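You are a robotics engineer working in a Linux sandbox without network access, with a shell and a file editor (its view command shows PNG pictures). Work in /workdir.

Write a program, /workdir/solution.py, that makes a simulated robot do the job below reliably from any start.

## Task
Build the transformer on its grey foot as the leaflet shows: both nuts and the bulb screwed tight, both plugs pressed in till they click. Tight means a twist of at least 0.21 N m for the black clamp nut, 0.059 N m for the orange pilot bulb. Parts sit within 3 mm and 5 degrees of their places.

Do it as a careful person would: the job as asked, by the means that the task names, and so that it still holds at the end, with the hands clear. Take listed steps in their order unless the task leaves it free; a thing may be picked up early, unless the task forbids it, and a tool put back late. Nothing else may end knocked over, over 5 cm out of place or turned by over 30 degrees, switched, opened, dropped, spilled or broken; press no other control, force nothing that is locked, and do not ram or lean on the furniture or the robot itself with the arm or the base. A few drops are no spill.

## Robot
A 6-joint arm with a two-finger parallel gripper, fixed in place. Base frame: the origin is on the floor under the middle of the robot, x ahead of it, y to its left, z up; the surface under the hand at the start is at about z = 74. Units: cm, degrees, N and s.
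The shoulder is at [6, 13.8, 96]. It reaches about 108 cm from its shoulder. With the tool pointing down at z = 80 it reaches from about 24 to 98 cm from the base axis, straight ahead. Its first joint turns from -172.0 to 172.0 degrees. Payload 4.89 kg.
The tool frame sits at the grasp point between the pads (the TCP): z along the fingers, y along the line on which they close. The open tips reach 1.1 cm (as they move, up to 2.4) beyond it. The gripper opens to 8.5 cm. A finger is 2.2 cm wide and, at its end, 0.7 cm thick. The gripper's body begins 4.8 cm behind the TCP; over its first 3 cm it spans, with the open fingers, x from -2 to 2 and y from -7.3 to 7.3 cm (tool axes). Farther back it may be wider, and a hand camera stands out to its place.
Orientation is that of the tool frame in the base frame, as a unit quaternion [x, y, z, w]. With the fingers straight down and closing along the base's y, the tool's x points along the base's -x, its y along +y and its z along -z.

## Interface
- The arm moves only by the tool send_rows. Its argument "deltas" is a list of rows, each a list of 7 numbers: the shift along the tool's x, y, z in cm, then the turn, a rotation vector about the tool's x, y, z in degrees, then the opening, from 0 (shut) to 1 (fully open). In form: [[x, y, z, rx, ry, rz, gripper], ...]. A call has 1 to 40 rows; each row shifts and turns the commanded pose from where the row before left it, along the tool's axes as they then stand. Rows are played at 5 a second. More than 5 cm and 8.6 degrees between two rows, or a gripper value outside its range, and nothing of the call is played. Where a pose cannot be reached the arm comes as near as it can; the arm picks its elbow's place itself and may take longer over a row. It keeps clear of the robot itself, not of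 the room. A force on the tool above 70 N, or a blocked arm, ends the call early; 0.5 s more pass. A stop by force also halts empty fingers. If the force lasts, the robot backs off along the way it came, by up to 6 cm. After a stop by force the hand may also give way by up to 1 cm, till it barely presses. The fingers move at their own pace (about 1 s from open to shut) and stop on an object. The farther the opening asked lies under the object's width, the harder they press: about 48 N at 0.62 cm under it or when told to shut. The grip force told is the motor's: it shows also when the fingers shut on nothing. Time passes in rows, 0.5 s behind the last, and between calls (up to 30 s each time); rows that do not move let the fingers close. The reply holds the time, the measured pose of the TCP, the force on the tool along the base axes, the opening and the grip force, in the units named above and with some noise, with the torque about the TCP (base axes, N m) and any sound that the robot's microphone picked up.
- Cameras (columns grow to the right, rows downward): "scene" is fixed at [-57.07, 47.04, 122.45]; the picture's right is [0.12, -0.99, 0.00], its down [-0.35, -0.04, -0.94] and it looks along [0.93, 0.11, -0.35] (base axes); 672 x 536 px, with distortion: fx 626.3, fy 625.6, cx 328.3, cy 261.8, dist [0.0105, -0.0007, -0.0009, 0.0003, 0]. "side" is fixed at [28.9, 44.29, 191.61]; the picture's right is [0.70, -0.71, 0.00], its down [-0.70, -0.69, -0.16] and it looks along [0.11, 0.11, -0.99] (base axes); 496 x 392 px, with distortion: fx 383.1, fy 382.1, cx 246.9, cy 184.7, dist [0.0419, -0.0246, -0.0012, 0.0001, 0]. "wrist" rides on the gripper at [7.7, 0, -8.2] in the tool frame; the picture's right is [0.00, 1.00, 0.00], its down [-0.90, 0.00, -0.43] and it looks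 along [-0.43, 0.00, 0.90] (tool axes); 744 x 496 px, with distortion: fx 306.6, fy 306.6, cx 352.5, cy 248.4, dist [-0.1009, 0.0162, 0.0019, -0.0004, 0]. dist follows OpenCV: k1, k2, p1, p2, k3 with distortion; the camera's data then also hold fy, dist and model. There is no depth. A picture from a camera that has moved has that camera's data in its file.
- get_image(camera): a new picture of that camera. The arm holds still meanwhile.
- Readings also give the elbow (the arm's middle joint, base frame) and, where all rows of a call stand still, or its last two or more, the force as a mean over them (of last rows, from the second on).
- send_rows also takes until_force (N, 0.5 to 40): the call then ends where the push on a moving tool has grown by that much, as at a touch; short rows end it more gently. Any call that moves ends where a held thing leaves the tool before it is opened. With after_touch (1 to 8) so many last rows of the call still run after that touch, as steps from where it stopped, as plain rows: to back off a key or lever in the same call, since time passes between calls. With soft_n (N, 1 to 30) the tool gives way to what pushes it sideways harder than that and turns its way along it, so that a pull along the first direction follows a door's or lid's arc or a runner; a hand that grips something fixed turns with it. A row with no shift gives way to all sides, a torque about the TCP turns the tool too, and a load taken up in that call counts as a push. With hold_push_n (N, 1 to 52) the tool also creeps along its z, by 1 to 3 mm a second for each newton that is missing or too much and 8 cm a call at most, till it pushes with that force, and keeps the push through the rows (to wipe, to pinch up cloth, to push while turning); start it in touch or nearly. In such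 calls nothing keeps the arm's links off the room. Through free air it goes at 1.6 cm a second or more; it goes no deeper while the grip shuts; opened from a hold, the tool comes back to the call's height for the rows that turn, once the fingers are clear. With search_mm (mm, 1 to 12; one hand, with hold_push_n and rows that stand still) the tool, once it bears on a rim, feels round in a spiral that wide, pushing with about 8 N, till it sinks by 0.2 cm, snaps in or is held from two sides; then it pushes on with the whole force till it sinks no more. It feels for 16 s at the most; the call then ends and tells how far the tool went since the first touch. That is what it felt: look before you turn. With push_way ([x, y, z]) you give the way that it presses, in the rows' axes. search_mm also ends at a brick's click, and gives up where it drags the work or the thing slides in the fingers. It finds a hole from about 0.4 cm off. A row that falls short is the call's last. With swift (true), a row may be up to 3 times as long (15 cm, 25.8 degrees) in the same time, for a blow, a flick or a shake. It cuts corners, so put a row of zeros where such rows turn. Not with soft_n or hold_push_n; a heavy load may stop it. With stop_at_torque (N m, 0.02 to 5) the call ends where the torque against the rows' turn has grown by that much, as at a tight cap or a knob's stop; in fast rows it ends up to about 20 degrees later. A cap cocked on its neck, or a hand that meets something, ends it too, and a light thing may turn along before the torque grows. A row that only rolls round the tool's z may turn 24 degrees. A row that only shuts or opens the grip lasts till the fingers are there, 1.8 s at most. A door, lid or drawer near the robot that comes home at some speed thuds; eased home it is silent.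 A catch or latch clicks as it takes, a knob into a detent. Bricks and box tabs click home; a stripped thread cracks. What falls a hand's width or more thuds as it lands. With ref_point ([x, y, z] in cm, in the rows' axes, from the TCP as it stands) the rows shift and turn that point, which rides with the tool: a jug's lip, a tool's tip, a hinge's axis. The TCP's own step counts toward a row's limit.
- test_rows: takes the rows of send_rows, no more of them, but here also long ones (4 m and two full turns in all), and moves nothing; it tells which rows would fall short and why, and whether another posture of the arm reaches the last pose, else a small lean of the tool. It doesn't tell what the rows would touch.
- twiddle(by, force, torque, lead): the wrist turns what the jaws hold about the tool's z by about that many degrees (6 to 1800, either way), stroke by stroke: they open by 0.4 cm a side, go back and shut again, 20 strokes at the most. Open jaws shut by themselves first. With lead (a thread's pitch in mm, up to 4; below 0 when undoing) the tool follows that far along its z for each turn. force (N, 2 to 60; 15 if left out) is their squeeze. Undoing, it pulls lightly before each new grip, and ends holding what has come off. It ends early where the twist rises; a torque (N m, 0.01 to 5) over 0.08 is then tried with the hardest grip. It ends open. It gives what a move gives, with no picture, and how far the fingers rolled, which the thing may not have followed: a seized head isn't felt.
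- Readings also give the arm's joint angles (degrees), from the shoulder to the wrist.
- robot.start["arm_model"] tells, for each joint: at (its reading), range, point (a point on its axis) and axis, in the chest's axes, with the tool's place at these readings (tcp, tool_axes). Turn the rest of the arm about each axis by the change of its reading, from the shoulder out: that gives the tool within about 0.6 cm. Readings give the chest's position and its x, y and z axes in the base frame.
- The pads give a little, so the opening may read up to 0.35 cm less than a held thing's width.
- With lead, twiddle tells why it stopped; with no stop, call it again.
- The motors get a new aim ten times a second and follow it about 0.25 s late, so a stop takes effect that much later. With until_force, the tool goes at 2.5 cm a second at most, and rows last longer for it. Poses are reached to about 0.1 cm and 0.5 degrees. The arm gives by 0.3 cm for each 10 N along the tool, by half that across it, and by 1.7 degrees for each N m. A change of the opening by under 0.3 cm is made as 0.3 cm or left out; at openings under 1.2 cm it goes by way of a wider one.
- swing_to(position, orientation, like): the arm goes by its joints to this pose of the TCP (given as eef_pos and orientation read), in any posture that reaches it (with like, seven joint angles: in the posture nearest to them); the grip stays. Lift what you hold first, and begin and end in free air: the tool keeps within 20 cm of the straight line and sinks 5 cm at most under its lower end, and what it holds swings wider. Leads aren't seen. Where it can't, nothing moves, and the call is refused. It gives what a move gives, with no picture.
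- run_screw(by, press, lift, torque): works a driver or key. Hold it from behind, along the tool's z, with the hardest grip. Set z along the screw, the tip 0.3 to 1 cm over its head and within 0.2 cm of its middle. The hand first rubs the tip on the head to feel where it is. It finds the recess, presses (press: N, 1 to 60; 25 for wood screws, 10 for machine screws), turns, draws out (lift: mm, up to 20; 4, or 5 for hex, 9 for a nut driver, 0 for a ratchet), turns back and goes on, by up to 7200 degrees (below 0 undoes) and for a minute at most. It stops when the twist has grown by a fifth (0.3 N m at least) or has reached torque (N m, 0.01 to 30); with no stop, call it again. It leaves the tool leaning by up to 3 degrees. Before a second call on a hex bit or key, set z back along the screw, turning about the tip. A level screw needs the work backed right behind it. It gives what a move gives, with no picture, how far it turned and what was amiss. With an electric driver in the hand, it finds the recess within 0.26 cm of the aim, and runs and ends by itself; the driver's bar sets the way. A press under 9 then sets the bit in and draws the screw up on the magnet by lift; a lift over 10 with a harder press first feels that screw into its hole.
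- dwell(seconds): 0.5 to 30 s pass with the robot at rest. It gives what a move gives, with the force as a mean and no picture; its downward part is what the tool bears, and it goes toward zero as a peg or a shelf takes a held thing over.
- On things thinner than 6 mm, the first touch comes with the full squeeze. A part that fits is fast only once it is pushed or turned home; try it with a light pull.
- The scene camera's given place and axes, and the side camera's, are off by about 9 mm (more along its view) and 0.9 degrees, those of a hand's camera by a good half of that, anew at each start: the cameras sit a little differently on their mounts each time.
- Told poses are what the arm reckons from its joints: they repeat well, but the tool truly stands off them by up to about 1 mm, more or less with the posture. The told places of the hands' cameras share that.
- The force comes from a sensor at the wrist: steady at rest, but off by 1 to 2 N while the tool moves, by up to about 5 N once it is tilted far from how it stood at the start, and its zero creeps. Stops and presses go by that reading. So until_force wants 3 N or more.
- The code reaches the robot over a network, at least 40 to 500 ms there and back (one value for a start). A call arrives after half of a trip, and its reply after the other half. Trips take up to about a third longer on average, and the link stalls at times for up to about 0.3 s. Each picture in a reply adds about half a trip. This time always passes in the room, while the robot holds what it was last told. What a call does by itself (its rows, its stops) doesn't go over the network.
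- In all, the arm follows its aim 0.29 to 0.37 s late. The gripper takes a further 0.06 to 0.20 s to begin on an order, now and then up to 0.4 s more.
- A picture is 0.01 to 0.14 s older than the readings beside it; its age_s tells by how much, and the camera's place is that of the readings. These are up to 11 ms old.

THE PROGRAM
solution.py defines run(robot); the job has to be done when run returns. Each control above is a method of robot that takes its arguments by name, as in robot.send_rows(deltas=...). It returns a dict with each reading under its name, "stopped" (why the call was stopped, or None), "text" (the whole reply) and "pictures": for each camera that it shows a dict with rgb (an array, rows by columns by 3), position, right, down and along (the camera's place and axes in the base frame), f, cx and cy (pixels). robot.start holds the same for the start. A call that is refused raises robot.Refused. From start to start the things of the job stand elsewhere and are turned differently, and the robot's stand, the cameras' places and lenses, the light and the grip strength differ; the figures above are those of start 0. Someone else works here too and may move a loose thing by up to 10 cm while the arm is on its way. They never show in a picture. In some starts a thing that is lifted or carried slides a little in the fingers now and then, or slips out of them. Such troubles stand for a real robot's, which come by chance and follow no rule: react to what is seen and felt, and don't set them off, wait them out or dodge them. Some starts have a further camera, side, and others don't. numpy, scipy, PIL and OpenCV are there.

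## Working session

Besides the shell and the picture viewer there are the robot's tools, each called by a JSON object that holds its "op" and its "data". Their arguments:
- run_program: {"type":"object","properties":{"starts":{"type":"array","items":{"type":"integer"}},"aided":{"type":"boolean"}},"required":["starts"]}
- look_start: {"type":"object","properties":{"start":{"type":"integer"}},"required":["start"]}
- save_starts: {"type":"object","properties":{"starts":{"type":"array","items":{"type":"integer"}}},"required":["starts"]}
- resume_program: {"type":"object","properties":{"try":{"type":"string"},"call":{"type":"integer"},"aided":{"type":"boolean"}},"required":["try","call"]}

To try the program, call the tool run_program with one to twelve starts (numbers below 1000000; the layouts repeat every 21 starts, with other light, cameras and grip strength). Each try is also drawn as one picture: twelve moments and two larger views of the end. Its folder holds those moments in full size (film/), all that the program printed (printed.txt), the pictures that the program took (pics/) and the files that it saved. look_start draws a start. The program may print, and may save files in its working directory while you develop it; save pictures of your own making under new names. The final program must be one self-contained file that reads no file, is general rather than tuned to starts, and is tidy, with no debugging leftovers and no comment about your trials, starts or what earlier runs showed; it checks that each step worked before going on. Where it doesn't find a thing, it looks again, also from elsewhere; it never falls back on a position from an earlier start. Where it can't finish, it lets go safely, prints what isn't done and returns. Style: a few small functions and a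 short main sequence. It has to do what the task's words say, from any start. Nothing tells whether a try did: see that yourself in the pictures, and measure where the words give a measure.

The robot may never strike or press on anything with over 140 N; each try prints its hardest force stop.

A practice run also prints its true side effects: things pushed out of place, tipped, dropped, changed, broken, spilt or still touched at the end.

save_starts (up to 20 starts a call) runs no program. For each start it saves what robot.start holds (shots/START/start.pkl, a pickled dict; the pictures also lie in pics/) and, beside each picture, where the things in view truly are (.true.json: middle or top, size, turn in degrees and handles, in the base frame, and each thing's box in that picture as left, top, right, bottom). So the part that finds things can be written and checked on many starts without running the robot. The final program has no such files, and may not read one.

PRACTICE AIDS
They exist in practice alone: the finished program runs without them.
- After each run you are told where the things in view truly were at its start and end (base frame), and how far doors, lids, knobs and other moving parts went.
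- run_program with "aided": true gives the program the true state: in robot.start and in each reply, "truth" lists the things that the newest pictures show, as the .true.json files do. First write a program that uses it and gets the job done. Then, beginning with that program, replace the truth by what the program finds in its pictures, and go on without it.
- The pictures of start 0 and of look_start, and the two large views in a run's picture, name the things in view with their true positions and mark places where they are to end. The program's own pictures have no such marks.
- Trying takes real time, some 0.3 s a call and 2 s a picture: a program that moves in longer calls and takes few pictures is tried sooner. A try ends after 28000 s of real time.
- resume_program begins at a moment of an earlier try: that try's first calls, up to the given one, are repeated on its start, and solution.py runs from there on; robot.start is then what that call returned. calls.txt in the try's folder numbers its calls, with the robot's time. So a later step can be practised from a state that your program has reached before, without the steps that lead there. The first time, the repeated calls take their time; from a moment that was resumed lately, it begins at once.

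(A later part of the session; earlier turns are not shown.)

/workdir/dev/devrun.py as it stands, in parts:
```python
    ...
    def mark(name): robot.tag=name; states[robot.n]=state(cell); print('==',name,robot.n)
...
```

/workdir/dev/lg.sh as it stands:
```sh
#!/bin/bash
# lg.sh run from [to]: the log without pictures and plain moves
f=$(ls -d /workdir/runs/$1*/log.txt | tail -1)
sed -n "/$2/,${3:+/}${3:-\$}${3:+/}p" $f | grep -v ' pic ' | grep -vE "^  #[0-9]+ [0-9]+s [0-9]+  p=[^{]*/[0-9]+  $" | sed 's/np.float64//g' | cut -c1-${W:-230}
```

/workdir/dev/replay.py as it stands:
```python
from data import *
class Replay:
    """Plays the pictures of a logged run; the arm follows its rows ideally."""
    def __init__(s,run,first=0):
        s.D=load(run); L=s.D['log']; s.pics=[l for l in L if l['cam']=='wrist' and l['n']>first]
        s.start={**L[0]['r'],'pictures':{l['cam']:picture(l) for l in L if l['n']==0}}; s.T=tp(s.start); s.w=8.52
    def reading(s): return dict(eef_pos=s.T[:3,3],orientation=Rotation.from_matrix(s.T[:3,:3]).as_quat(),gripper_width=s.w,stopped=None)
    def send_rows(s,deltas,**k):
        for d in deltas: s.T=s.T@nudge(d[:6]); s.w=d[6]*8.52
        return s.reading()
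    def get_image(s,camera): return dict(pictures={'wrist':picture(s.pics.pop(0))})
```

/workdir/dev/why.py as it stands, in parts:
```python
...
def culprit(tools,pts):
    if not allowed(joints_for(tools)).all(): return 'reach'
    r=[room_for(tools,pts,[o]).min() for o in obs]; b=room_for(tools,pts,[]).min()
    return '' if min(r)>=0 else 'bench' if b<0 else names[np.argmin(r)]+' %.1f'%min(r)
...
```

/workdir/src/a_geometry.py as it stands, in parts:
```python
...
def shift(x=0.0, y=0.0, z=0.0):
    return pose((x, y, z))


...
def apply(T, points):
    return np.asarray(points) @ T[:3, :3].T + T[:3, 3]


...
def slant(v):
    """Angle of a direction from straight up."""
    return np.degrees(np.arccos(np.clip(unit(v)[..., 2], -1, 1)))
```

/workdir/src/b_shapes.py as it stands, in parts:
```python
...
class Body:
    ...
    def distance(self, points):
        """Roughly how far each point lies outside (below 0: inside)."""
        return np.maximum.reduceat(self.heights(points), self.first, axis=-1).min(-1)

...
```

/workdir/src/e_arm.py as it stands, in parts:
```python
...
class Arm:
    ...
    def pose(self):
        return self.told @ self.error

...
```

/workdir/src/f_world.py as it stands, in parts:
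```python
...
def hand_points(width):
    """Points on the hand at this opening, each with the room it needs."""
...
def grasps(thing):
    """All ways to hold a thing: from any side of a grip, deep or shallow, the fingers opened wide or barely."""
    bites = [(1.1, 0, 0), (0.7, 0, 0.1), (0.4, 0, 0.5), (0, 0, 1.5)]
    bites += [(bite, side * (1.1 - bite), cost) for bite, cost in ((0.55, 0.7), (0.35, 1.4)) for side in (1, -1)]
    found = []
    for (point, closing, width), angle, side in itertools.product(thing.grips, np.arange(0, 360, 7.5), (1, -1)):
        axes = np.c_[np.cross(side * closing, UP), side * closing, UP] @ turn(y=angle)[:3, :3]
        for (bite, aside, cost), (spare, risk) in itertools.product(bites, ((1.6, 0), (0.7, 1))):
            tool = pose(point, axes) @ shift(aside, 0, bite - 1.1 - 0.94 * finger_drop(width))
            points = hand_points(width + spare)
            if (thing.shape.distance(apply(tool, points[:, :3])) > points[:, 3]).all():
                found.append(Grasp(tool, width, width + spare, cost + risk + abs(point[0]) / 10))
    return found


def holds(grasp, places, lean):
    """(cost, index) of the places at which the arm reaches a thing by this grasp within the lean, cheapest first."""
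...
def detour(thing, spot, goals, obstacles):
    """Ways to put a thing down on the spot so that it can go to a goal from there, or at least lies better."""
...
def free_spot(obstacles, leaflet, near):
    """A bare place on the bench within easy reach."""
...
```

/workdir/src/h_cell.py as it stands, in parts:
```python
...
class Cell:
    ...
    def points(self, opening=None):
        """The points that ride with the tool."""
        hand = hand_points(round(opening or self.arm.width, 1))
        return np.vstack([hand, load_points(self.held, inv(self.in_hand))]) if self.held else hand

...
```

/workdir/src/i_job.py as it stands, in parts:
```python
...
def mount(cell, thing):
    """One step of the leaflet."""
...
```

```bash
cd /workdir; cat src/d_fit.py src/g_find.py; cat dev/why.py dev/logged.py dev/data.py
```

```text
from c_parts import *

# ---------------------------------------------------------------- pictures, and poses fitted to their edges

MOUNT = shift(7.7, 0, -8.2) @ turn(y=-25.5) @ turn(z=90)


@lru_cache(None)
def hand_body(width):
    return Body(hand_solids(width)[:9])


def sample(image, at, how=cv2.INTER_LINEAR):
    """The image's values at rows of pixel places; 0 outside."""
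    return cv2.remap(image, at.astype(np.float32), None, how)


def camera_pose(picture):
    return pose(picture["position"], Rotation.from_matrix(np.array([picture[a] for a in ("right", "down", "along")]).T).as_matrix())


class View:
    """A picture freed of its distortion."""

    def __init__(self, picture, tool, width, fix=np.eye(4)):
        self.pose = camera_pose(picture) @ fix
        self.tool, self.hand = tool, (hand_body(round(width, 1)), tool)
        rows, columns = picture["rgb"].shape[:2]
        self.f, self.centre = picture["f"], np.array([picture["cx"] + 40, picture["cy"] + 20])
        lens = np.array([[self.f, 0, picture["cx"]], [0, picture.get("fy", self.f), picture["cy"]], [0, 0, 1]])
        ideal = np.array([[self.f, 0, self.centre[0]], [0, self.f, self.centre[1]], [0, 0, 1]])
        x, y = cv2.initUndistortRectifyMap(lens, np.array(picture.get("dist", np.zeros(5)), float), None, ideal,
                                           (columns + 80, rows + 40), cv2.CV_32FC1)
        self.rgb = cv2.remap(np.ascontiguousarray(picture["rgb"]), x, y, cv2.INTER_CUBIC, borderMode=cv2.BORDER_REPLICATE)
        self.valid = np.uint8((x > 2) & (x < columns - 3) & (y > 2) & (y < rows - 3))
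        smooth = cv2.GaussianBlur(np.sqrt(self.rgb + np.float32(8)), (0, 0), 0.7)
        self.dx, self.dy = cv2.Sobel(smooth, -1, 1, 0, scale=1 / 8), cv2.Sobel(smooth, -1, 0, 1, scale=1 / 8)

    @property
    def eye(self):
        return self.pose[:3, 3]

    def pixels(self, points):
        seen = (points - self.eye) @ self.pose[:3, :3]
        return seen[..., :2] / np.maximum(seen[..., 2:], 1e-3) * self.f + self.centre

    def paint(self, mask, corners):
        """Clears the mask where a convex solid covers it."""
        depth = (corners - self.eye) @ self.pose[:3, 2] - 1
        near, far = corners[depth <= 0], corners[depth > 0]
        if len(far):
            cuts = far[:, None] + (near - far[:, None]) * (depth[depth > 0, None] / np.subtract.outer(depth[depth > 0], depth[depth <= 0]))[..., None]
            cv2.fillConvexPoly(mask, cv2.convexHull(np.int32(self.pixels(np.vstack([far, *cuts])))), 0)

    def shows(self, points, blockers=()):
        """Which points lie in the picture with nothing in front of them."""
        shown = sample(self.valid, self.pixels(points)[None], cv2.INTER_NEAREST)[0] > 0
        for (body, T), grown in ((self.hand, 0.12), *((blocker, -0.02) for blocker in blockers)):
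            if shown.any():
                shown[shown] = ~body.hides(apply(inv(T), points[shown]), apply(inv(T), self.eye), grown)
        return shown

    def nearest_edges(self, at, normals, reach):
        """How far along each normal an edge lies, in pixels, and how distinct it is."""
        steps = np.arange(-reach - 0.5, reach + 0.6, 0.5)
        line = at[:, None] + steps[:, None] * normals[:, None]
        sideways = normals[:, None, ::-1] * (1, -1)
        slope = sum(sample(self.dx, line + k * sideways) * normals[:, None, :1]
                    + sample(self.dy, line + k * sideways) * normals[:, None, 1:] for k in (-1, 0, 1))
        slope = np.linalg.norm(slope / 3, axis=2)
        before, here, after = slope[:, :-2], slope[:, 1:-1], slope[:, 2:]
        merit = np.where((here >= before) & (here > after), np.sqrt(here) * np.exp(-0.5 * (steps[1:-1] / reach) ** 2), 0)
        best = np.arange(len(at)), merit.argmax(1)
        offset = steps[1:-1][best[1]] + 0.25 * (before - after)[best] / np.minimum((before - 2 * here + after)[best], -1e-6)
        return np.where(merit[best] > 0, [offset, np.clip((here[best] - 0.06) / 0.2, 0, 1)], 0)


def edge_terms(shape, T, view, reach, blockers):
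    """A shape's visible edge points, how their misses change as they move, the misses, and their weights."""
    chosen = shape.outline(apply(inv(T), view.eye))
    chosen = chosen[view.shows(apply(T, shape.edge[chosen]), blockers)] if len(chosen) else chosen
    if not len(chosen):
        return np.zeros((0, 3)), np.zeros((0, 3)), np.zeros(0), np.zeros(0)
    points = apply(T, shape.edge[chosen])
    at = view.pixels(points)
    normals = unit(view.pixels(points + 0.01 * shape.along[chosen] @ T[:3, :3].T) - at)[:, ::-1] * (1, -1)
    slopes = np.stack([dot(view.pixels(points + 0.01 * axis) - at, normals)[:, 0] / 0.01 for axis in np.eye(3)], 1)
    return points, slopes, *view.nearest_edges(at, normals, reach)


def leverage(points, slopes, T):
    """How the misses change as the points shift along and turn about the axes of T."""
    return np.c_[slopes @ T[:3, :3], np.radians(np.cross(points - T[:3, 3], slopes)) @ T[:3, :3]]


def nudge(x):
    return shift(*x[:3]) @ turn(*x[3:])


def fit(shape, guess, views, spread, blockers=(), reaches=(5, 3, 2, 1.5), axes=np.eye(3), slack=np.full(6, 1e-6)):
    """Draws a pose onto the edges in the views.

    spread tells how far it may stray from the guess along and about the axes, slack how far the camera may
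    be off its place. Gives the pose, the share of its edges that were found, and the camera's correction.
    """
    pivot, x = pose(apply(guess, shape.middle), axes), np.zeros(12)
    stiffness = np.r_[spread, slack] ** -2.0
    T, cameras = guess, [view.pose for view in views]
    for reach in reaches:
        terms = [edge_terms(shape, T, view, reach, blockers) for view in views]
        J = np.vstack([np.c_[leverage(points, slopes, pivot), -leverage(points, slopes, view.pose)]
                       for (points, slopes, _, _), view in zip(terms, views)])
        misses, weights = (np.concatenate([term[i] for term in terms]) for i in (2, 3))
        step = np.zeros(12)
        for _ in range(6):
            trust = weights / (1 + ((misses - J @ step) / (0.25 * reach + 0.1)) ** 2)
            step = np.linalg.solve(J.T * trust @ J + np.diag(stiffness), J.T @ (trust * misses) - stiffness * x)
        x += step
        T = pivot @ nudge(x[:6]) @ inv(pivot) @ guess
        for view, camera in zip(views, cameras):
            view.pose = camera @ nudge(x[6:])
    return T, (weights * (np.abs(misses - J @ step) < 1)).sum() / (len(weights) + 5), nudge(x[6:])
from f_world import *

# ---------------------------------------------------------------- finding things in pictures

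# Brightness, warmth and purple tint, all as logarithms against the bench: (middle, spread).
COLOURS = {"bench": ((-0.05, 0, 0), (0.27, 0.045, 0.016)), "wood": ((-0.1, 0.57, -0.04), (0.3, 0.09, 0.022)),
           "wall": ((0.3, 0.08, 0.025), (0.25, 0.04, 0.015)), "paper": ((0.4, 0.11, -0.003), (0.3, 0.06, 0.02)),
           "grey": ((-0.6, -0.09, -0.02), (0.35, 0.05, 0.022)), "iron": ((-0.3, 0.02, 0.022), (0.4, 0.08, 0.015)),
           "black": ((-1.2, 0.04, 0.01), (0.35, 0.1, 0.035)), "white": ((0.35, 0.09, 0.003), (0.3, 0.05, 0.016)),
           "steel": ((0.1, 0.06, 0.016), (0.3, 0.06, 0.015)), "brass": ((-0.15, 1.0, -0.23), (0.4, 0.25, 0.08)),
           "blue": ((-0.55, -0.85, 0.1), (0.4, 0.22, 0.06)), "red": ((-0.85, 1.05, 0.45), (0.35, 0.2, 0.09)),
           "copper": ((-0.75, 1.2, 0.03), (0.35, 0.25, 0.06)), "yellow": ((0, 1.45, -0.47), (0.4, 0.25, 0.11)),
           "orange": ((-0.1, 1.3, -0.08), (0.3, 0.25, 0.09))}
SIDES = np.array([heading(137.508 * i) * np.sqrt(1 - z * z) + z * UP for i, z in enumerate(np.linspace(-0.99, 0.99, 110))])
CHANCE = np.random.default_rng(1)


def plane(T, xs, ys):
    """A grid of points in the ground plane of a pose."""
    return apply(T, np.stack(np.meshgrid(xs, ys, 0, indexing="ij"), -1)[:, :, 0])


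def density(tones, colour):
    middle, spread = np.float32(COLOURS[colour])
    return (1 + (((tones - middle) / spread) ** 2).sum(-1) / 6) ** -4 / spread.prod()


class Clues:
    """The colours and edges in a view, less what the hand and the known things cover."""

    def __init__(self, view, ground, known):
        self.view, self.open = view, view.valid.copy()
        for body, T in (view.hand, *known):
            for hull in body.hulls:
                view.paint(self.open, apply(T, hull.points[hull.vertices]))
        self.open = cv2.erode(self.open, np.ones((5, 5)))
        at = view.pixels(ground)[None]
        logs = np.log(sample(view.rgb, at)[sample(self.open, at, cv2.INTER_NEAREST) > 0] + 8.0).reshape(-1, 3)
        self.mix = np.float32([[0, 1, 0.5], [1, 0, -1], [0, -1, 0.5]])
        tones = np.vstack([logs @ self.mix, [(4.8, -0.07, -0.01)] * 5])
        self.bench = np.float32([np.median(tones[:, 0]), *np.median(tones[np.abs(tones[:, 1] + 0.07) < 0.2, 1:], axis=0)])

    def maps(self, colours, box):
        """Within a box of the picture: the edges as doubled angles, and the likeness (-1 to 1) to each colour."""
        view, shown = self.view, np.float32(self.open[box][..., None])
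        tones = np.log(cv2.GaussianBlur(view.rgb[box] + np.float32(8), (0, 0), 0.9)) @ self.mix - self.bench
        usual = ("bench", "wood", "wall") if "paper" in colours else ("bench", "wood")
        ground = sum(density(tones, c) for c in usual if c not in colours) + 0.6
        likeness = np.stack([2 / (1 + ground / density(tones, c)) - 1 for c in colours], -1)
        dx, dy = view.dx[box], view.dy[box]
        edges = np.stack([(dx * dx - dy * dy).sum(2), (2 * dx * dy).sum(2)], -1)
        return edges / (np.linalg.norm(edges, axis=2, keepdims=True) + 0.05) * shown, likeness * shown


@lru_cache(None)
def aspects(shape, count=48):
    """For each side of a shape: even samples of the edges and of the skin that show, and how much there is of each."""
    def even(chosen, weights):
        return chosen[np.searchsorted(np.cumsum(weights), (np.arange(count) + 0.5) / count * weights.sum())], weights.sum()

    rows = []
    for side in SIDES:
        eye = shape.middle + side * (25 + shape.radius)
        edge, skin = shape.outline(eye), shape.face(eye)
        skin = skin if len(skin) else np.arange(1)
        rows.append((*even(edge, np.linalg.norm(np.cross(shape.along[edge], side), axis=1)),
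                     *even(skin, np.maximum(shape.normal[skin] @ side, 0.01))))
    edge, length, skin, area = map(np.array, zip(*rows))
    return edge, length / length.mean(), skin, area / area.mean()


class Judge:
    """Rates many poses of a shape at once, all near one spot."""

    def __init__(self, shape, clues, spot, reach):
        self.shape, self.pivot, self.patches = shape, shape.skin.mean(0), []
        colours, self.channel = np.unique(shape.colour, return_inverse=True)
        around = spot + (shape.radius + reach) * SIDES
        shown = {c: sample(c.open, c.view.pixels(spot + shape.radius * 0.6 * SIDES)[None]).mean() for c in clues}
        clues = sorted((c for c in clues if shown[c] > 0.3), key=lambda c: np.linalg.norm(c.view.eye - spot) / shown[c])[:5]
        self.witnesses = sum(shown[c] for c in clues) + 0.2
        for clue in clues:
            at = np.clip(clue.view.pixels(around), 0, clue.open.shape[::-1]).astype(int)
            corner, end = at.min(0), at.max(0)
            self.patches.append((clue.view, corner, clue.maps(list(colours), np.s_[corner[1]:end[1], corner[0]:end[0]]),
                                 clue.view.f / np.linalg.norm(clue.view.eye - spot)))

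    def focus(self, blur):
        """Blurs the maps by so many cm."""
        self.blurred = []
        for view, corner, maps, scale in self.patches:
            width = max(blur * scale, 0.8)
            step = max(width / 1.5, 1)
            small = (cv2.resize(m, None, fx=1 / step, fy=1 / step, interpolation=cv2.INTER_AREA) for m in maps)
            edges, likeness = (cv2.GaussianBlur(m, (0, 0), width / step) for m in small)
            self.blurred.append((view, corner, step, edges * np.float32(np.hypot(1, width / 1.5) ** 0.8), likeness))

    def rate(self, places, axes):
        """The pivot stands at the places, turned to the axes."""
        shape, (edge, length, skin, area), total = self.shape, aspects(self.shape), 0
        for view, corner, step, edges, likeness in self.blurred:
            side = (np.einsum("nij,ni->nj", axes, view.eye - places) @ SIDES.T).argmax(1)
            turned, offset = np.float32(axes.transpose(0, 2, 1) @ view.pose[:3, :3]), np.float32((places - view.eye) @ view.pose[:3, :3])

            def seen(points):
                points = np.float32(points - self.pivot) @ turned + offset[:, None]
                flat = points[..., :2] / np.maximum(points[..., 2:], 1)
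                return flat, (flat * view.f + np.float32(view.centre - corner + 0.5)) / step - 0.5

            flat, at = seen(shape.edge[edge[side]])
            along = np.float32(shape.along)[edge[side]] @ turned
            u, v = (along[..., i] - flat[..., i] * along[..., 2] for i in (0, 1))
            found = sample(edges, at)
            total += length[side] * ((found[..., 0] * (v * v - u * u) - found[..., 1] * 2 * u * v) / (u * u + v * v + 1e-6)).mean(1)
            found = sample(likeness, seen(shape.skin[skin[side]])[1]).reshape(*at.shape[:2], -1)
            total += 0.7 * area[side] * np.take_along_axis(found, self.channel[skin[side]][..., None], 2).mean((1, 2))
        return total / self.witnesses


def improve(judge, places, axes, blurs, loose, brood=24):
    """Lets each pose climb by random steps while the maps come into focus; gives them with their ratings, best first."""
    count, sway = len(places), (1, 1, 0.7 * loose, 0.8 * loose, 0.8 * loose, 1)
    for blur in blurs:
        judge.focus(blur)
        for _ in range(4):
            steps = CHANCE.normal(size=(count, brood, 6)) * sway * blur * np.linspace(0, 1.2, brood)[:, None]
            steps = (steps * (CHANCE.random(steps.shape) < 0.6)).reshape(-1, 6)
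            turns = Rotation.from_rotvec(steps[:, 3:] * 2 / judge.shape.radius).as_matrix()
            places, axes = places.repeat(brood, 0) + steps[:, :3], turns @ axes.repeat(brood, 0)
            low = places[:, 2] + (axes[:, 2] @ (judge.shape.corners[::2] - judge.pivot).T).min(1) - BENCH
            ratings = judge.rate(places, axes) - 0.1 * np.maximum(-low - 0.1, low - 1.9).clip(0) + 0.1 * axes[:, 2, 2].clip(-1, 0)
            best = ratings.reshape(count, brood).argmax(1) + brood * np.arange(count)
            places, axes, ratings = places[best], axes[best], ratings[best]
    order = np.argsort(-ratings)
    return places[order], axes[order], ratings[order]


def search(thing, clues, spot, yaws, thorough, count=2500):
    """The rating and the pose of the best match for a thing near a spot, turned within a range of yaws."""
    shape, loose = thing.shape, bool(thing.grips)
    reach, coarse = 0.5 + 0.4 * shape.radius, 0.12 + 0.09 * shape.radius
    judge = Judge(shape, clues, spot, 2 * reach)
    if not judge.patches:
        return -1, None
    lying = np.array([resting(thing, up, np.zeros(3), 0) for up in thing.rests[:1] * 2 + thing.rests])
    lying = lying[CHANCE.integers(len(lying), size=count)]
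    tilts = CHANCE.normal(size=(count, 3)) * (20, 20, 0) * CHANCE.random((count, 1)) * loose
    axes = (Rotation.from_rotvec(tilts, True) * Rotation.from_rotvec(CHANCE.uniform(*yaws, (count, 1)) * UP, True)).as_matrix() @ lying[:, :3, :3]
    places = spot + CHANCE.normal(size=(count, 3)) * reach / 2
    places[:, 2] = BENCH + 0.9 * CHANCE.random(count) * loose - (axes[:, 2] @ (shape.corners - judge.pivot).T).min(1)
    judge.focus(coarse)
    best = np.argsort(-judge.rate(places, axes))[:30]
    if thing.pose is not None and np.linalg.norm(apply(thing.pose, judge.pivot) - spot) < 2 * reach:
        places[best[-1]], axes[best[-1]] = apply(thing.pose, judge.pivot), thing.pose[:3, :3]
    blurs = np.geomspace(coarse, 0.06 + 0.02 * shape.radius, 4)
    places, axes, ratings = improve(judge, places[best], axes[best], blurs, loose)
    if thorough:
        others = Rotation.create_group("O" if loose else "C4" if np.ptp(yaws) > 180 else "C1").as_matrix()
        places, axes, ratings = improve(judge, np.vstack([places[:6], [places[0]] * len(others)]),
                                        np.vstack([axes[:6], axes[0] @ others]), blurs[[1, 1, 2, 3, 3]], loose)
    return ratings[0], pose(places[0], axes[0]) @ pose(-judge.pivot)


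def likely_spots(thing, clues, grid, count):
    """The places on a grid where most of the views show a thing's colours."""
    shape = thing.shape
    colour = max(set(shape.colour), key=lambda c: np.sum(shape.colour == c) * (c != "copper"))
    places = grid + UP * (0.45 + apply(resting(thing, thing.rests[0], np.zeros(3), 0), shape.skin)[:, 2].mean())
    votes, voters = 0, 0.7
    for clue in clues:
        at, shown = clue.view.pixels(places), clue.open[::2, ::2]
        likeness = clue.maps([colour], np.s_[::2, ::2])[1][..., 0]
        votes, voters = votes + sample(likeness + shown, at / 2), voters + sample(shown, at / 2)
    size = shape.radius / np.linalg.norm(grid[0, 0] - grid[0, 1])
    votes = ndimage.gaussian_filter(votes / voters, size / 4)
    peaks = (votes == ndimage.maximum_filter(votes, int(size) + 2)) & (votes > 0.3 * votes.max())
    return places[peaks][np.argsort(-votes[peaks])[:count]]


def find(thing, clues, grid, blockers, count=4, yaws=(0, 360)):
    """Looks for a thing over a grid of places. Gives how sure it is (about 1 at best) and the pose."""
    spread = (0.5, 0.5, 0.5, 10, 10, 10) if thing.grips else (2, 2, 0.2, 0.3, 0.3, 5)

    def trial(spot, thorough):
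        rating, T = search(thing, clues, spot, yaws, thorough)
        if rating <= 0:
            return 0, None, spot
        T, share, _ = fit(thing.shape, T, [clue.view for clue in clues], spread, blockers, (3, 2, 2, 1.5)[not thorough:])
        return min(rating, 1.5) * share, T, spot

    trials = sorted((trial(spot, False) for spot in likely_spots(thing, clues, grid, count)), key=lambda t: -t[0])
    trials += [trial(spot, True) for merit, _, spot in trials[:2] if merit > 0.6 * trials[0][0]]
    return max(trials, key=lambda t: t[0], default=(0, None))[:2]


def calibrate(foot, clues):
    """Tells from views of the foot how the camera is off its told place. Gives the foot's pose, the edge share and that."""
    shape, views, seen = foot.shape, [clue.view for clue in clues], []
    for clue in clues:
        T = search(foot, [clue], apply(foot.pose, shape.middle), bearing(foot.pose[:3, 0]) + np.array([-10, 10]), True)[1]
        T, share, _ = fit(shape, foot.pose if T is None else T, [clue.view], (1, 1, 1, 2, 2, 3), (), (7, 5, 3, 2))
        seen.append((share ** 2, clue.view.pixels(apply(T, shape.corners[::8]))))

    def misses(x):
        corners = apply(foot.pose @ shift(*x[6:8]) @ turn(z=x[8]), shape.corners[::8])
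        return np.ravel([weight * (view.pixels(apply(view.pose @ inv(view.pose @ nudge(x[:6])), corners)) - at)
                         for view, (weight, at) in zip(views, seen)])

    x = least_squares(lambda x: np.r_[misses(x), x], np.zeros(9), loss="soft_l1").x
    for view in views:
        view.pose = view.pose @ nudge(x[:6])
    T, share, fix = fit(shape, foot.pose @ shift(*x[6:8]) @ turn(z=x[8]), views, (1, 1, 0.08, 0.05, 0.05, 3), (), (4, 3, 2, 1.5, 1.5),
                        slack=(0.5, 0.5, 0.8, 1, 1, 1))
    return T, share, nudge(x[:6]) @ fix


def work_bearing(picture):
    """In which direction from the shoulder the scene camera shows the wooden boards."""
    view = View(picture, np.eye(4), OPEN)
    bearings = np.arange(-100, 140, 2)
    at = view.pixels(np.array([[r * heading(b) + (*SHOULDER[:2], BENCH) for b in bearings] for r in range(36, 100, 2)]))
    red, green, blue = (sample(view.rgb, at) + 1.0).transpose(2, 0, 1)
    wood = (red > 1.35 * blue) & (green > 1.15 * blue) & (sample(view.valid, at) > 0)
    if not wood.any():
        raise Trouble("the boards are not to be seen")
    return np.percentile(bearings[wood.nonzero()[1]], [3, 97]).mean()
from replay import *
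from devrun import *
import collections
run,n,k=sys.argv[1],int(sys.argv[2]),int(sys.argv[3])
D=load(run); cell=Cell(Fake); restore(cell,D['states'][n]); cell.arm.reading=D['log'][-1]['r']; th=cell.parts[k]
V=[view(l,cell.fix) for l in D['log'][-2:]]; cl,known=cell.clues(V,th); sp=apply(th.pose,th.shape.middle)
m,th.pose=find(th,cl,plane(pose((*sp[:2],74)),*[np.arange(-14,14,.5)]*2),known,2)
print(m,th.pose[:3,3],euler(th.pose),apply(inv(cell.leaflet.pose),th.pose[:3,3]))
obs=cell.obstacles(th); names=['room']+[t.name for t in cell.things(th)]+['bench']
def culprit(tools,pts):
    if not allowed(joints_for(tools)).all(): return 'reach'
    r=[room_for(tools,pts,[o]).min() for o in obs]; b=room_for(tools,pts,[]).min()
    return '' if min(r)>=0 else 'bench' if b<0 else names[np.argmin(r)]+' %.1f'%min(r)
for gname,goals in (('seat',[th.base.pose@th.seat]),('stand',[cell.boards[1].pose@T for T in th.stands])):
    cnt=collections.Counter()
    if not goals: continue
    A=np.array([th.pose@t for t in th.twins]); B=np.array([G@t for G in goals for t in th.twins])
    for g in grasps(th):
        a=holds(g,A,62); b=holds(g,B,th.lean)
        if not(a and b): continue
        r=[]
        for P,h in ((A,a),(B,b)):
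            tool=P[h[0][1]]@g.pose; r.append(culprit(np.array([tool@shift(z=-k) for k in (0,2,5)]),hand_points(g.opening)))
        cnt[(r[0],r[1].split(' ')[0])]+=1
    print(gname,sorted(cnt.items())[:40])
sheet([draw([(th.shape,th.pose)],v,400,h=120) for v in V],2)
import sys,pickle,time; sys.path.insert(0,'/workdir/src')
import numpy as np, cv2
np.set_printoptions(precision=2,suppress=True,linewidth=220)
USUAL=('stopped','text','clock','eef_pos','orientation','ft_force','torque','gripper_width','grip_force','joint angles','elbow',"joints allow a turn about the tool's z of",'chest position','chest axes','truth','pictures','mean force')
class Logged:
    """Wraps the robot: one line a call, pictures and truth kept."""
    def __init__(s,robot):
        s.robot=robot; s.start=robot.start; s.Refused=robot.Refused; s.n=0; s.log=[]; s.tag=''; s.truth={}; s.last=robot.start
        s.note(robot.start); s.out=sys.stdout; sys.stdout=open('log.txt','w',buffering=1)
        for c,p in (robot.start.get('pictures') or {}).items(): s.keep(c,p,robot.start.get('truth'))
    def note(s,r):
        for t in r.get('truth') or []:
            L=s.truth.setdefault(t['name'],[])
            if 'nut' in t['name']:
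                L[:]=[o for o in L if np.linalg.norm(np.subtract(o['centre'],t['centre']))>2][-1:]+[t]
            else: L[:]=[t]
    def keep(s,cam,p,truth):
        p=dict(p); p['png']=cv2.imencode('.png',p.pop('rgb'),[cv2.IMWRITE_PNG_COMPRESSION,1])[1]
        s.log.append(dict(n=s.n,tag=s.tag,cam=cam,pic=p,truth=truth,r={k:s.last[k] for k in('eef_pos','orientation','gripper_width','clock')}))
    def save(s,**more): pickle.dump(dict(log=s.log,truth=s.truth,**more),open('log.pkl','wb')); sys.stdout=s.out; print(''.join(l[:200] for l in open('log.txt') if l.startswith('!'))[-1500:])
    def __getattr__(s,name):
        def call(**k):
            r=getattr(s.robot,name)(**k); s.n+=1; s.note(r)
            if name=='get_image': s.keep(k['camera'],r['pictures'][k['camera']],r.get('truth')); print(f'  #{s.n} pic {len(s.log)-1} {s.tag}',flush=True); return r
            if 'eef_pos' in r:
                s.last=r; opts=' '.join(f'{a}={b}' for a,b in k.items() if a not in('deltas','push_way'))
                f=lambda v,n=2:' '.join(f'{x:.{n}f}' for x in v)
                print(f"  #{s.n} {r['clock']:.0f}s {name if name!='send_rows' else len(k['deltas'])} {opts} p={f(r['eef_pos'])} F={f(r.get('mean force',r['ft_force']),1)} M={f(r['torque'])} w={r['gripper_width']}/{r['grip_force']:.0f}",(r['stopped'] or '').split(';')[0].replace('the force on the tool changed by as much as was asked','touch'),{a:b for a,b in r.items() if a not in USUAL and not a.startswith('stopped')} or '',flush=True)
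            return r
        return call
def load(run):
    import glob
    D=pickle.load(open(sorted(glob.glob(f'/workdir/runs/{run}*/log.pkl'))[-1],'rb'))
    return D
def picture(l): return {**l['pic'],'rgb':cv2.imdecode(l['pic']['png'],1)}
import sys; sys.path.insert(0,'/workdir/dev')
from logged import *
from h_cell import *
from world import NAMES,rough
from show import sheet,gam,crop
FULL=['007_start1','007_start17',*[f'008_start{s}' for s in(3,5,9,11,13,16,18)]]
PART=[f'008_start{s}' for s in(2,4,12,19,20)]
def load(run): return pickle.load(open(f'/workdir/runs/{run}/log.pkl','rb'))
def tp(r): return pose(r['eef_pos'],Rotation.from_quat(r['orientation']).as_matrix())
def view(l,fix=np.eye(4)): return View(picture(l),tp(l['r']),l['r']['gripper_width'],fix)
def views(D,tag,fix=np.eye(4)): return [view(l,fix) for l in D['log'] if l['tag']==tag and l['cam']=='wrist']
class Fake:
    start={'eef_pos':[50,0,100],'orientation':[0,1,0,0],'gripper_width':8.5}
def truth_of(D,cell):
    out={}; nuts=list(D['truth'].get('black clamp nut',[]))
    for th in [cell.foot,*cell.parts,cell.leaflet,*cell.boards]:
        name=NAMES.get(th.name) or ('left' if th is cell.boards[0] else 'right')+' transformer parts board'
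        L=([nuts.pop()] if nuts else []) if th.name=='nut' else D['truth'].get(name,[])
        if L: out[th]=L[0]
    return out
def draw(items,v,size=400,h=None,g=.8,at=None):
    U=[v.pixels(apply(T,S.edge[S.outline(apply(inv(T),v.eye))])) for S,T in items]; u=U[0]
    c=(u.min(0)+u.max(0))/2 if at is None else at; h=h or np.ptp(u,axis=0).max()*.65
    im=gam(crop(v.rgb,c,h,size),g)
    for u,col in zip(U,[(0,255,0),(255,0,255),(0,255,255),(255,255,0)]*5):
        for p in (u-c)*size/(2*h)+size/2:
            if np.abs(p).max()<3000: cv2.circle(im,(int(p[0]*8),int(p[1]*8)),5,col,-1,cv2.LINE_AA,3)
    return im
def label(im,t): cv2.putText(im,t,(4,16),0,.5,(255,255,0),1,cv2.LINE_AA); return im
def euler(T): return Rotation.from_matrix(T[:3,:3]).as_euler('ZYX',degrees=True)
```

```bash
cd /workdir; cat dev/plantest.py dev/world.py; ls runs shots | head -80
```

```text
import sys,time; sys.path.insert(0,'/workdir/dev')
from world import *
for s in map(int,sys.argv[1:]):
    foot,parts,F=setup(truth(s)); print('==',s,foot.pose[:3,3])
    def obstacles(*skip): return [(ROOM,F[0].pose)]+[(t.shape,t.pose) for t in [foot,*parts,*F[1:]] if t.pose is not None and t not in skip]
    here=pose((45,15,104))@turn(y=180)
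    for p in parts:
      goal=p.base.pose@p.seat
      if p.pose is None: print(p.name,'unknown'); p.pose=goal; continue
      for k in range(3):
        t=time.time()
        plan=next(plans(p,[p.pose],[goal],p.lean,obstacles(p)),None); direct=plan is not None
        if not direct: plan=next(detour(p,free_spot(obstacles(p),F[0].pose,p.pose[:3,3]),obstacles(p)),None)
        t1=time.time()-t
        if plan is None: print(p.name,'NO PLAN %.1f'%t1,p.pose[:3,3]); break
        g,a,b=plan; A,B=a@g.pose,b@g.pose
        r1=route(here,A@shift(z=-5),hand_points(g.opening),obstacles(),80)
        r2=route(moved(A,UP*2.5),moved(B,UP*(p.entry+1.5)),np.vstack([hand_points(g.width),load_points(p,g.pose)]),obstacles(p),80)
        here=B@shift(z=-5)
        print(p.name.ljust(10),'  ' if direct else 'RG','cost %.1f'%g.cost,'lean %.0f %.0f'%(slant(-A[:3,2]),slant(-B[:3,2])),joints_for(A).round(),joints_for(B).round(),r1 and len(r1),r2 and len(r2),'%.1f %.1f'%(t1,time.time()-t),'' if direct else b[:3,3])
        p.pose=b
        if direct: break
      p.pose=goal
import sys,json,pickle; sys.path.insert(0,'/workdir/src')
from f_world import *
np.set_printoptions(precision=2,suppress=True,linewidth=200)
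NAMES={'foot':'transformer foot','core':'iron core','blue coil':'blue coil','red coil':'red coil','yoke':'iron yoke','saddle':'rubber saddle','bar':'clamp bar','nut':'black clamp nut','plug':'yellow link plug','holder':'white bulb holder','bulb':'orange pilot bulb','leaflet':'transformer leaflet'}
def truth(s):
    T={}
    for s_ in (s%21,s%21+21,s%21+42):
      for c in ['scene','side','wrist']:
        try: d=json.load(open(f'/workdir/shots/{s_}/pics/000_{c}.true.json'))
        except Exception: continue
        for t in d['things']: T[(t['name'],tuple(t['centre']))]=t
    return list(T.values())
def rough(thing,t):
    R=turn(z=t['yaw'])
    if t['tilt']>55: R=R@(turn(y=-90) if thing.name=='bulb' else turn(x=90))
    m=thing.shape.middle if thing.name!='leaflet' else np.array([0,0,13.25])
    return moved(R,np.array(t['centre'])-apply(R,m))
def setup(T):
    foot,parts=make_kit(); F=make_furniture(); used=set()
    for th in [foot,*parts,*F]:
        name=NAMES.get(th.name) or ('left' if th is F[1] else 'right')+' transformer parts board'
        for t in T:
            if t['name']==name and (name,tuple(t['centre'])) not in used:
                used.add((name,tuple(t['centre']))); th.pose=rough(th,t); break
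    return foot,parts,F
runs:
003_start0
004_start6
005_start6
006_start6
007_start1
007_start17
008_start11
008_start12
008_start13
008_start16
008_start18
008_start19
008_start2
008_start20
008_start3
008_start4
008_start5
008_start9
009_start18
010_start18
011_start18
012_start18
013_start18
014_start18
015_start18

shots:
0
1
10
11
12
13
14
15
16
17
18
19
2
20
21
22
23
3
38
4
42
5
59
6
7
8
9
```

View /workdir/start0/pics/000_scene.png

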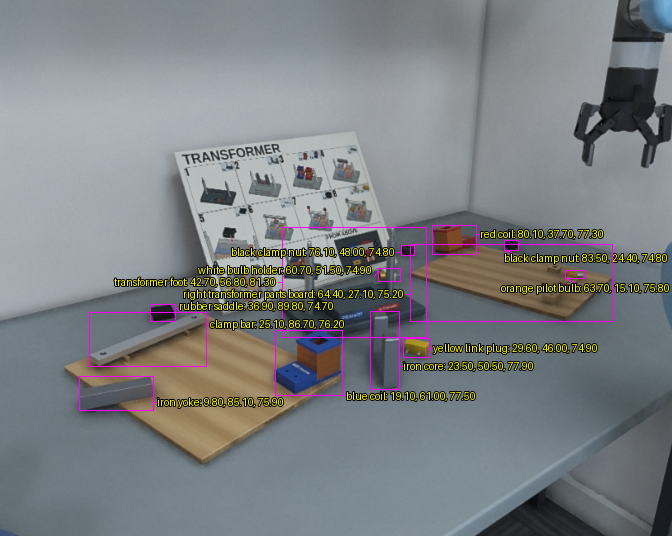

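```bash
cd /workdir; export OMP_NUM_THREADS=1; cat >> dev/why.py <<'EOF'
spot=free_spot(obs,cell.leaflet.pose,th.pose[:3,3]); print('spot',spot)
A=np.array([th.pose@t for t in th.twins]); cnt=collections.Counter()
for g in grasps(th):
    a=holds(g,A,62)
    for c,i in a:
        tool=A[i]@g.pose; cnt[(round(g.width,1),int(slant(-tool[:3,2])//15*15),culprit(np.array([tool@shift(z=-k) for k in (0,2,5)]),hand_points(g.opening)))]+=1
print(sorted(cnt.items()))
print('detour',len(list(itertools.islice(detour(th,spot,[th.base.pose@th.seat],obs),10))))
EOF
python dev/why.py 015_start18 259 9 2>&1 | tail
```

```text
0.9825315363878357 [ 74.86 -13.98  74.95] [103.96   1.98  88.73] [ 20.92 -18.53   0.83]
seat [(('board -0.3', ''), 4), (('board -0.4', 'red'), 4), (('board -0.5', ''), 2), (('board -0.5', 'red'), 2), (('reach', ''), 6), (('reach', 'red'), 2), (('reach', 'yoke'), 8), (('room -2.4', ''), 2), (('room -2.4', 'red'), 2), (('room -3.0', 'yoke'), 4), (('room -3.2', ''), 2), (('room -3.2', 'red'), 2), (('room -3.2', 'yoke'), 4), (('room -3.7', 'yoke'), 4), (('room -4.9', 'yoke'), 4), (('room -5.5', 'yoke'), 4)]
stand [(('reach', ''), 16), (('room -2.4', ''), 4), (('room -3.0', ''), 4), (('room -3.2', ''), 8), (('room -3.7', ''), 4), (('room -4.9', ''), 4), (('room -5.5', ''), 4)]
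spot [49.39 -3.05 74.19]
[((3.6, 0, ''), 16), ((3.6, 0, 'board -0.0'), 6), ((3.6, 0, 'board -0.1'), 16), ((3.6, 0, 'board -0.2'), 14), ((3.6, 0, 'board -0.3'), 48), ((3.6, 0, 'board -0.4'), 24), ((3.6, 0, 'board -0.5'), 40), ((3.6, 0, 'board -0.6'), 8), ((3.6, 0, 'room -0.2'), 4), ((3.6, 15, 'board -0.1'), 4), ((3.6, 15, 'board -0.2'), 20), ((3.6, 15, 'board -0.3'), 12), ((3.6, 15, 'board -0.4'), 16), ((3.6, 15, 'board -0.5'), 18), ((3.6, 15, 'board -0.6'), 10), ((3.6, 15, 'room -1.4'), 4), ((3.6, 15, 'room -1.6'), 4), ((3.6, 15, 'room -2.0'), 4), ((3.6, 15, 'room -3.0'), 4), ((3.6, 15, 'room -3.2'), 4), ((3.6, 15, 'room -3.7'), 4), ((3.6, 30, 'board -0.3'), 8), ((3.6, 30, 'board -0.4'), 12), ((3.6, 30, 'board -0.5'), 18), ((3.6, 30, 'board -0.6'), 2), ((3.6, 30, 'reach'), 16), ((3.6, 30, 'room -2.4'), 4), ((3.6, 30, 'room -3.2'), 4), ((3.6, 30, 'room -4.9'), 4), ((3.6, 30, 'room -5.5'), 4), ((3.6, 45, 'board -0.3'), 6), ((3.6, 45, 'board -0.4'), 6), ((3.6, 60, 'bench'), 4), ((3.6, 60, 'board -1.5'), 4)]
detour 0
```

View /workdir/v/a.png

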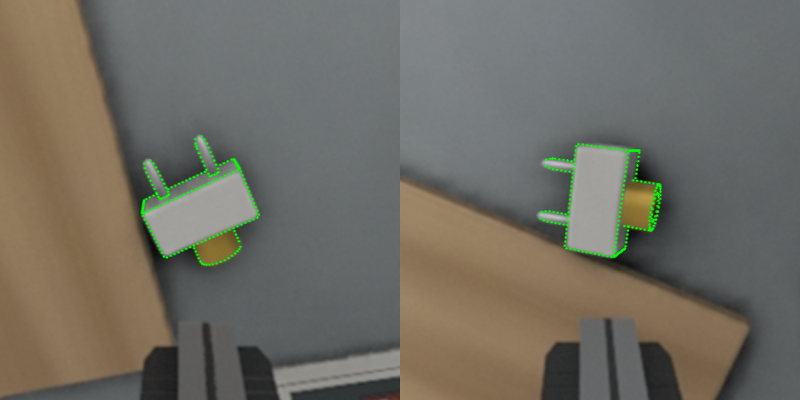

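```bash
cd /workdir; export OMP_NUM_THREADS=1; python - <<'EOF'
import re
s=open('src/f_world.py').read()
s=s.replace("bites = [(1.1, 0, 0), (0.7, 0, 0.1), (0.4, 0, 0.5), (0, 0, 1.5)]","bites = [(1.1, 0, 0), (0.7, 0, 0.1), (0.4, 0, 0.5), (0, 0, 1.5), (-0.3, 0, 3)]")
s=s.replace("""            points = hand_points(width + spare)
            if (thing.shape.distance(apply(tool, points[:, :3])) > points[:, 3]).all():
""","""            points, pad = hand_points(width + spare), apply(pose(point, axes), (0, width / 2 - 0.15, bite - 0.5))
            if (bite >= 0 or thing.shape.distance(pad) < 0) and (thing.shape.distance(apply(tool, points[:, :3])) > points[:, 3]).all():
""")
open('src/f_world.py','w').write(s)
EOF
python dev/why.py 015_start18 259 9 2>&1 | tail -1
cat > dev/cfg.py <<'EOF'
from i_job import *
RESUME=('015_start18',259)
def job(cell,mark):
    cell.parts[8].built=True
    for p in cell.parts:
        if not p.built: mark(p.name); mount(cell,p)
EOF
```

```text
detour 8
```

{"op": "resume_program", "data": {"try": "runs/015_start18", "call": 259}}

```text
start 18: the program ran to its end; ended at 944 s after 48 calls; force stops 0; side effects: trafo holder is still touched; picture: runs/016_start18/film.png
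truly, at the start (base frame, cm): transformer foot middle [70.4, 11.0, 81.3], turned -176.0 degrees; iron core middle [56.6, 33.6, 78.8], turned -51.0 degrees; blue coil middle [96.3, 40.0, 76.6], turned 52.0 degrees; red coil middle [48.9, -40.8, 77.2], turned -79.0 degrees; iron yoke middle [57.0, 44.9, 75.9], turned -144.0 degrees; rubber saddle middle [41.7, 13.1, 74.7], turned -168.0 degrees; clamp bar middle [73.2, 47.5, 76.2], turned -59.0 degrees; black clamp nut middle [73.8, -39.1, 75.7], turned 157.0 degrees; black clamp nut middle [68.1, -7.1, 74.8], turned -12.0 degrees; yellow link plug middle [77.8, -44.8, 74.9], turned 161.0 degrees; white bulb holder middle [75.5, -13.8, 74.9], turned 104.0 degrees; orange pilot bulb middle [60.6, -28.6, 75.8], turned -86.0 degrees; left transformer parts board middle [62.9, 41.3, 74.8], turned -59.0 degrees; transformer leaflet middle [93.1, 7.0, 87.3], turned -90.0 degrees
truly, at the end (base frame, cm): transformer foot middle [70.4, 11.0, 81.3], turned -176.0 degrees; iron core middle [70.5, 10.0, 79.7], turned 4.0 degrees; blue coil middle [73.8, 12.2, 80.4], turned -176.0 degrees; red coil middle [66.7, 11.7, 80.4], turned -173.0 degrees; iron yoke middle [70.5, 9.8, 84.6], turned -176.0 degrees; rubber saddle middle [70.4, 9.8, 85.5], turned -176.0 degrees; clamp bar middle [70.5, 10.0, 86.7], turned 4.0 degrees; black clamp nut middle [62.2, 9.4, 88.0], turned 96.0 degrees; black clamp nut middle [78.6, 10.6, 88.0], turned 13.0 degrees; yellow link plug middle [73.6, 15.2, 79.8], turned 4.0 degrees; white bulb holder middle [66.4, 15.0, 83.5], turned 7.0 degrees; orange pilot bulb middle [60.6, -28.6, 75.8], turned -86.0 degrees; left transformer parts board middle [62.9, 41.3, 74.8], turned -59.0 degrees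; transformer leaflet middle [93.1, 7.0, 87.3], turned -90.0 degrees
! Trouble('the holder does not go in')
```

```bash
cd /workdir; dev/lg.sh 016 '== holder'
```

```text
== holder 259
locate holder 1.04 [-0.    0.05  0.  ]
take holder shift [0.01 1.11] [0.83 0.89] lean 2.0 grasp [0.   2.58 0.9 ] [1. 0. 0.] [ 0. -1.  0.] 5.2 None
  #268 847s 3 until_force=8 p=75.53 -13.67 77.51 F=-1.2 0.1 0.2 M=0.01 -0.18 0.02 w=5.17/0  
  #272 855s 10 until_force=5 p=49.53 -3.04 77.56 F=-1.0 0.2 1.2 M=-0.03 -0.21 0.02 w=3.59/38 stopped in row 10: touch 
locate holder 1.0 [ 0.06  0.   -0.08]
take holder shift [0.01 0.71] [0.76 0.65] lean 43.0 grasp [0.   1.61 2.51] [1. 0. 0.] [ 0.   -0.71 -0.71] 5.2 red coil
  #283 872s 3 until_force=8 p=50.98 -3.88 76.61 F=-1.5 -0.3 -0.3 M=0.09 -0.17 -0.19 w=5.21/0  
   held [ 0.05 -0.01  0.  ] [ 0.06  2.53 -0.07] 0.79
      base [-0.03  0.05 -0.  ] [-0.01  0.    0.45] 0.94
   held [ 0.04 -0.   -0.03] [ 0.03  1.45 -0.03] 0.81
      base [ 0.01  0.05 -0.01] [ 0.   -0.   -0.03] 0.84
  #291 886s 7 until_force=7 p=66.45 16.46 83.17 F=-2.0 -1.2 0.4 M=0.13 -0.17 0.15 w=3.59/37 stopped in row 7: touch 
down to 0.49
  #292 904s 3 hold_push_n=12 search_mm=3 p=66.10 16.56 83.05 F=-1.5 -1.4 6.6 M=-0.23 -0.15 -0.35 w=3.59/36  {'the tool went since the first touch': [-0.32, 0.07, -0.12]}
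searched to 0.37
   held [ 0.05 -0.01 -0.08] [-0.09  0.24  0.07] 0.78
      base [ 0.01  0.02 -0.  ] [-0.01 -0.    2.18] 0.86
   held [-0.    0.    0.03] [ 0.08  0.84 -0.1 ] 0.76
      base [ 0. -0. -0.] [-0.01  0.    0.23] 0.84
  #298 910s 8 until_force=7 p=66.22 16.44 83.43 F=-1.8 -1.6 0.2 M=0.11 -0.21 0.27 w=3.59/36 stopped in row 5: touch 
down to 0.84
  #299 923s 3 hold_push_n=12 search_mm=3 p=66.05 16.76 82.95 F=-1.2 -1.4 6.9 M=0.09 -0.24 0.21 w=3.59/36 stopped in row 3: it sank and bears again, or is held from two sides {'the tool went since the first touch': [-0.16, 0.3, -0.
searched to 0.44
   held [-0.    0.01  0.01] [ 0.1   0.17 -0.12] 0.81
      base [ 0.01 -0.01 -0.  ] [-0.    0.    0.25] 0.9
   held [-0.   -0.01  0.01] [ 0.06  0.33 -0.08] 0.83
      base [-0.02 -0.02 -0.  ] [-0.01  0.   -0.08] 0.8
  #305 930s 8 until_force=7 p=66.12 16.36 83.43 F=-1.1 -1.7 0.3 M=0.12 -0.18 0.22 w=3.59/37 stopped in row 5: touch 
down to 0.84
  #306 942s 3 hold_push_n=12 search_mm=3 p=66.05 16.82 82.95 F=-1.9 -1.0 7.0 M=0.09 -0.15 0.09 w=3.59/36 stopped in row 3: it sank and bears again, or is held from two sides {'the tool went since the first touch': [-0.06, 0.42, -0
searched to 0.45
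Traceback (most recent call last):
  File "/workdir/dev/devrun.py", line 17, in run
    cfg.job(cell,mark)
    ~~~~~~~^^^^^^^^^^^
  File "/workdir/dev/cfg.py", line 6, in job
    if not p.built: mark(p.name); mount(cell,p)
                                  ~~~~~^^^^^^^^
  File "/workdir/src/i_job.py", line 192, in mount
    place(cell, thing)
    ~~~~~^^^^^^^^^^^^^
  File "/workdir/src/i_job.py", line 134, in place
    insert(cell, thing, plan)
    ~~~~~~^^^^^^^^^^^^^^^^^^^
  File "/workdir/src/i_job.py", line 109, in insert
    raise Trouble(f"the {thing.name} does not go in")
a_geometry.Trouble: the holder does not go in
! Trouble('the holder does not go in')
```

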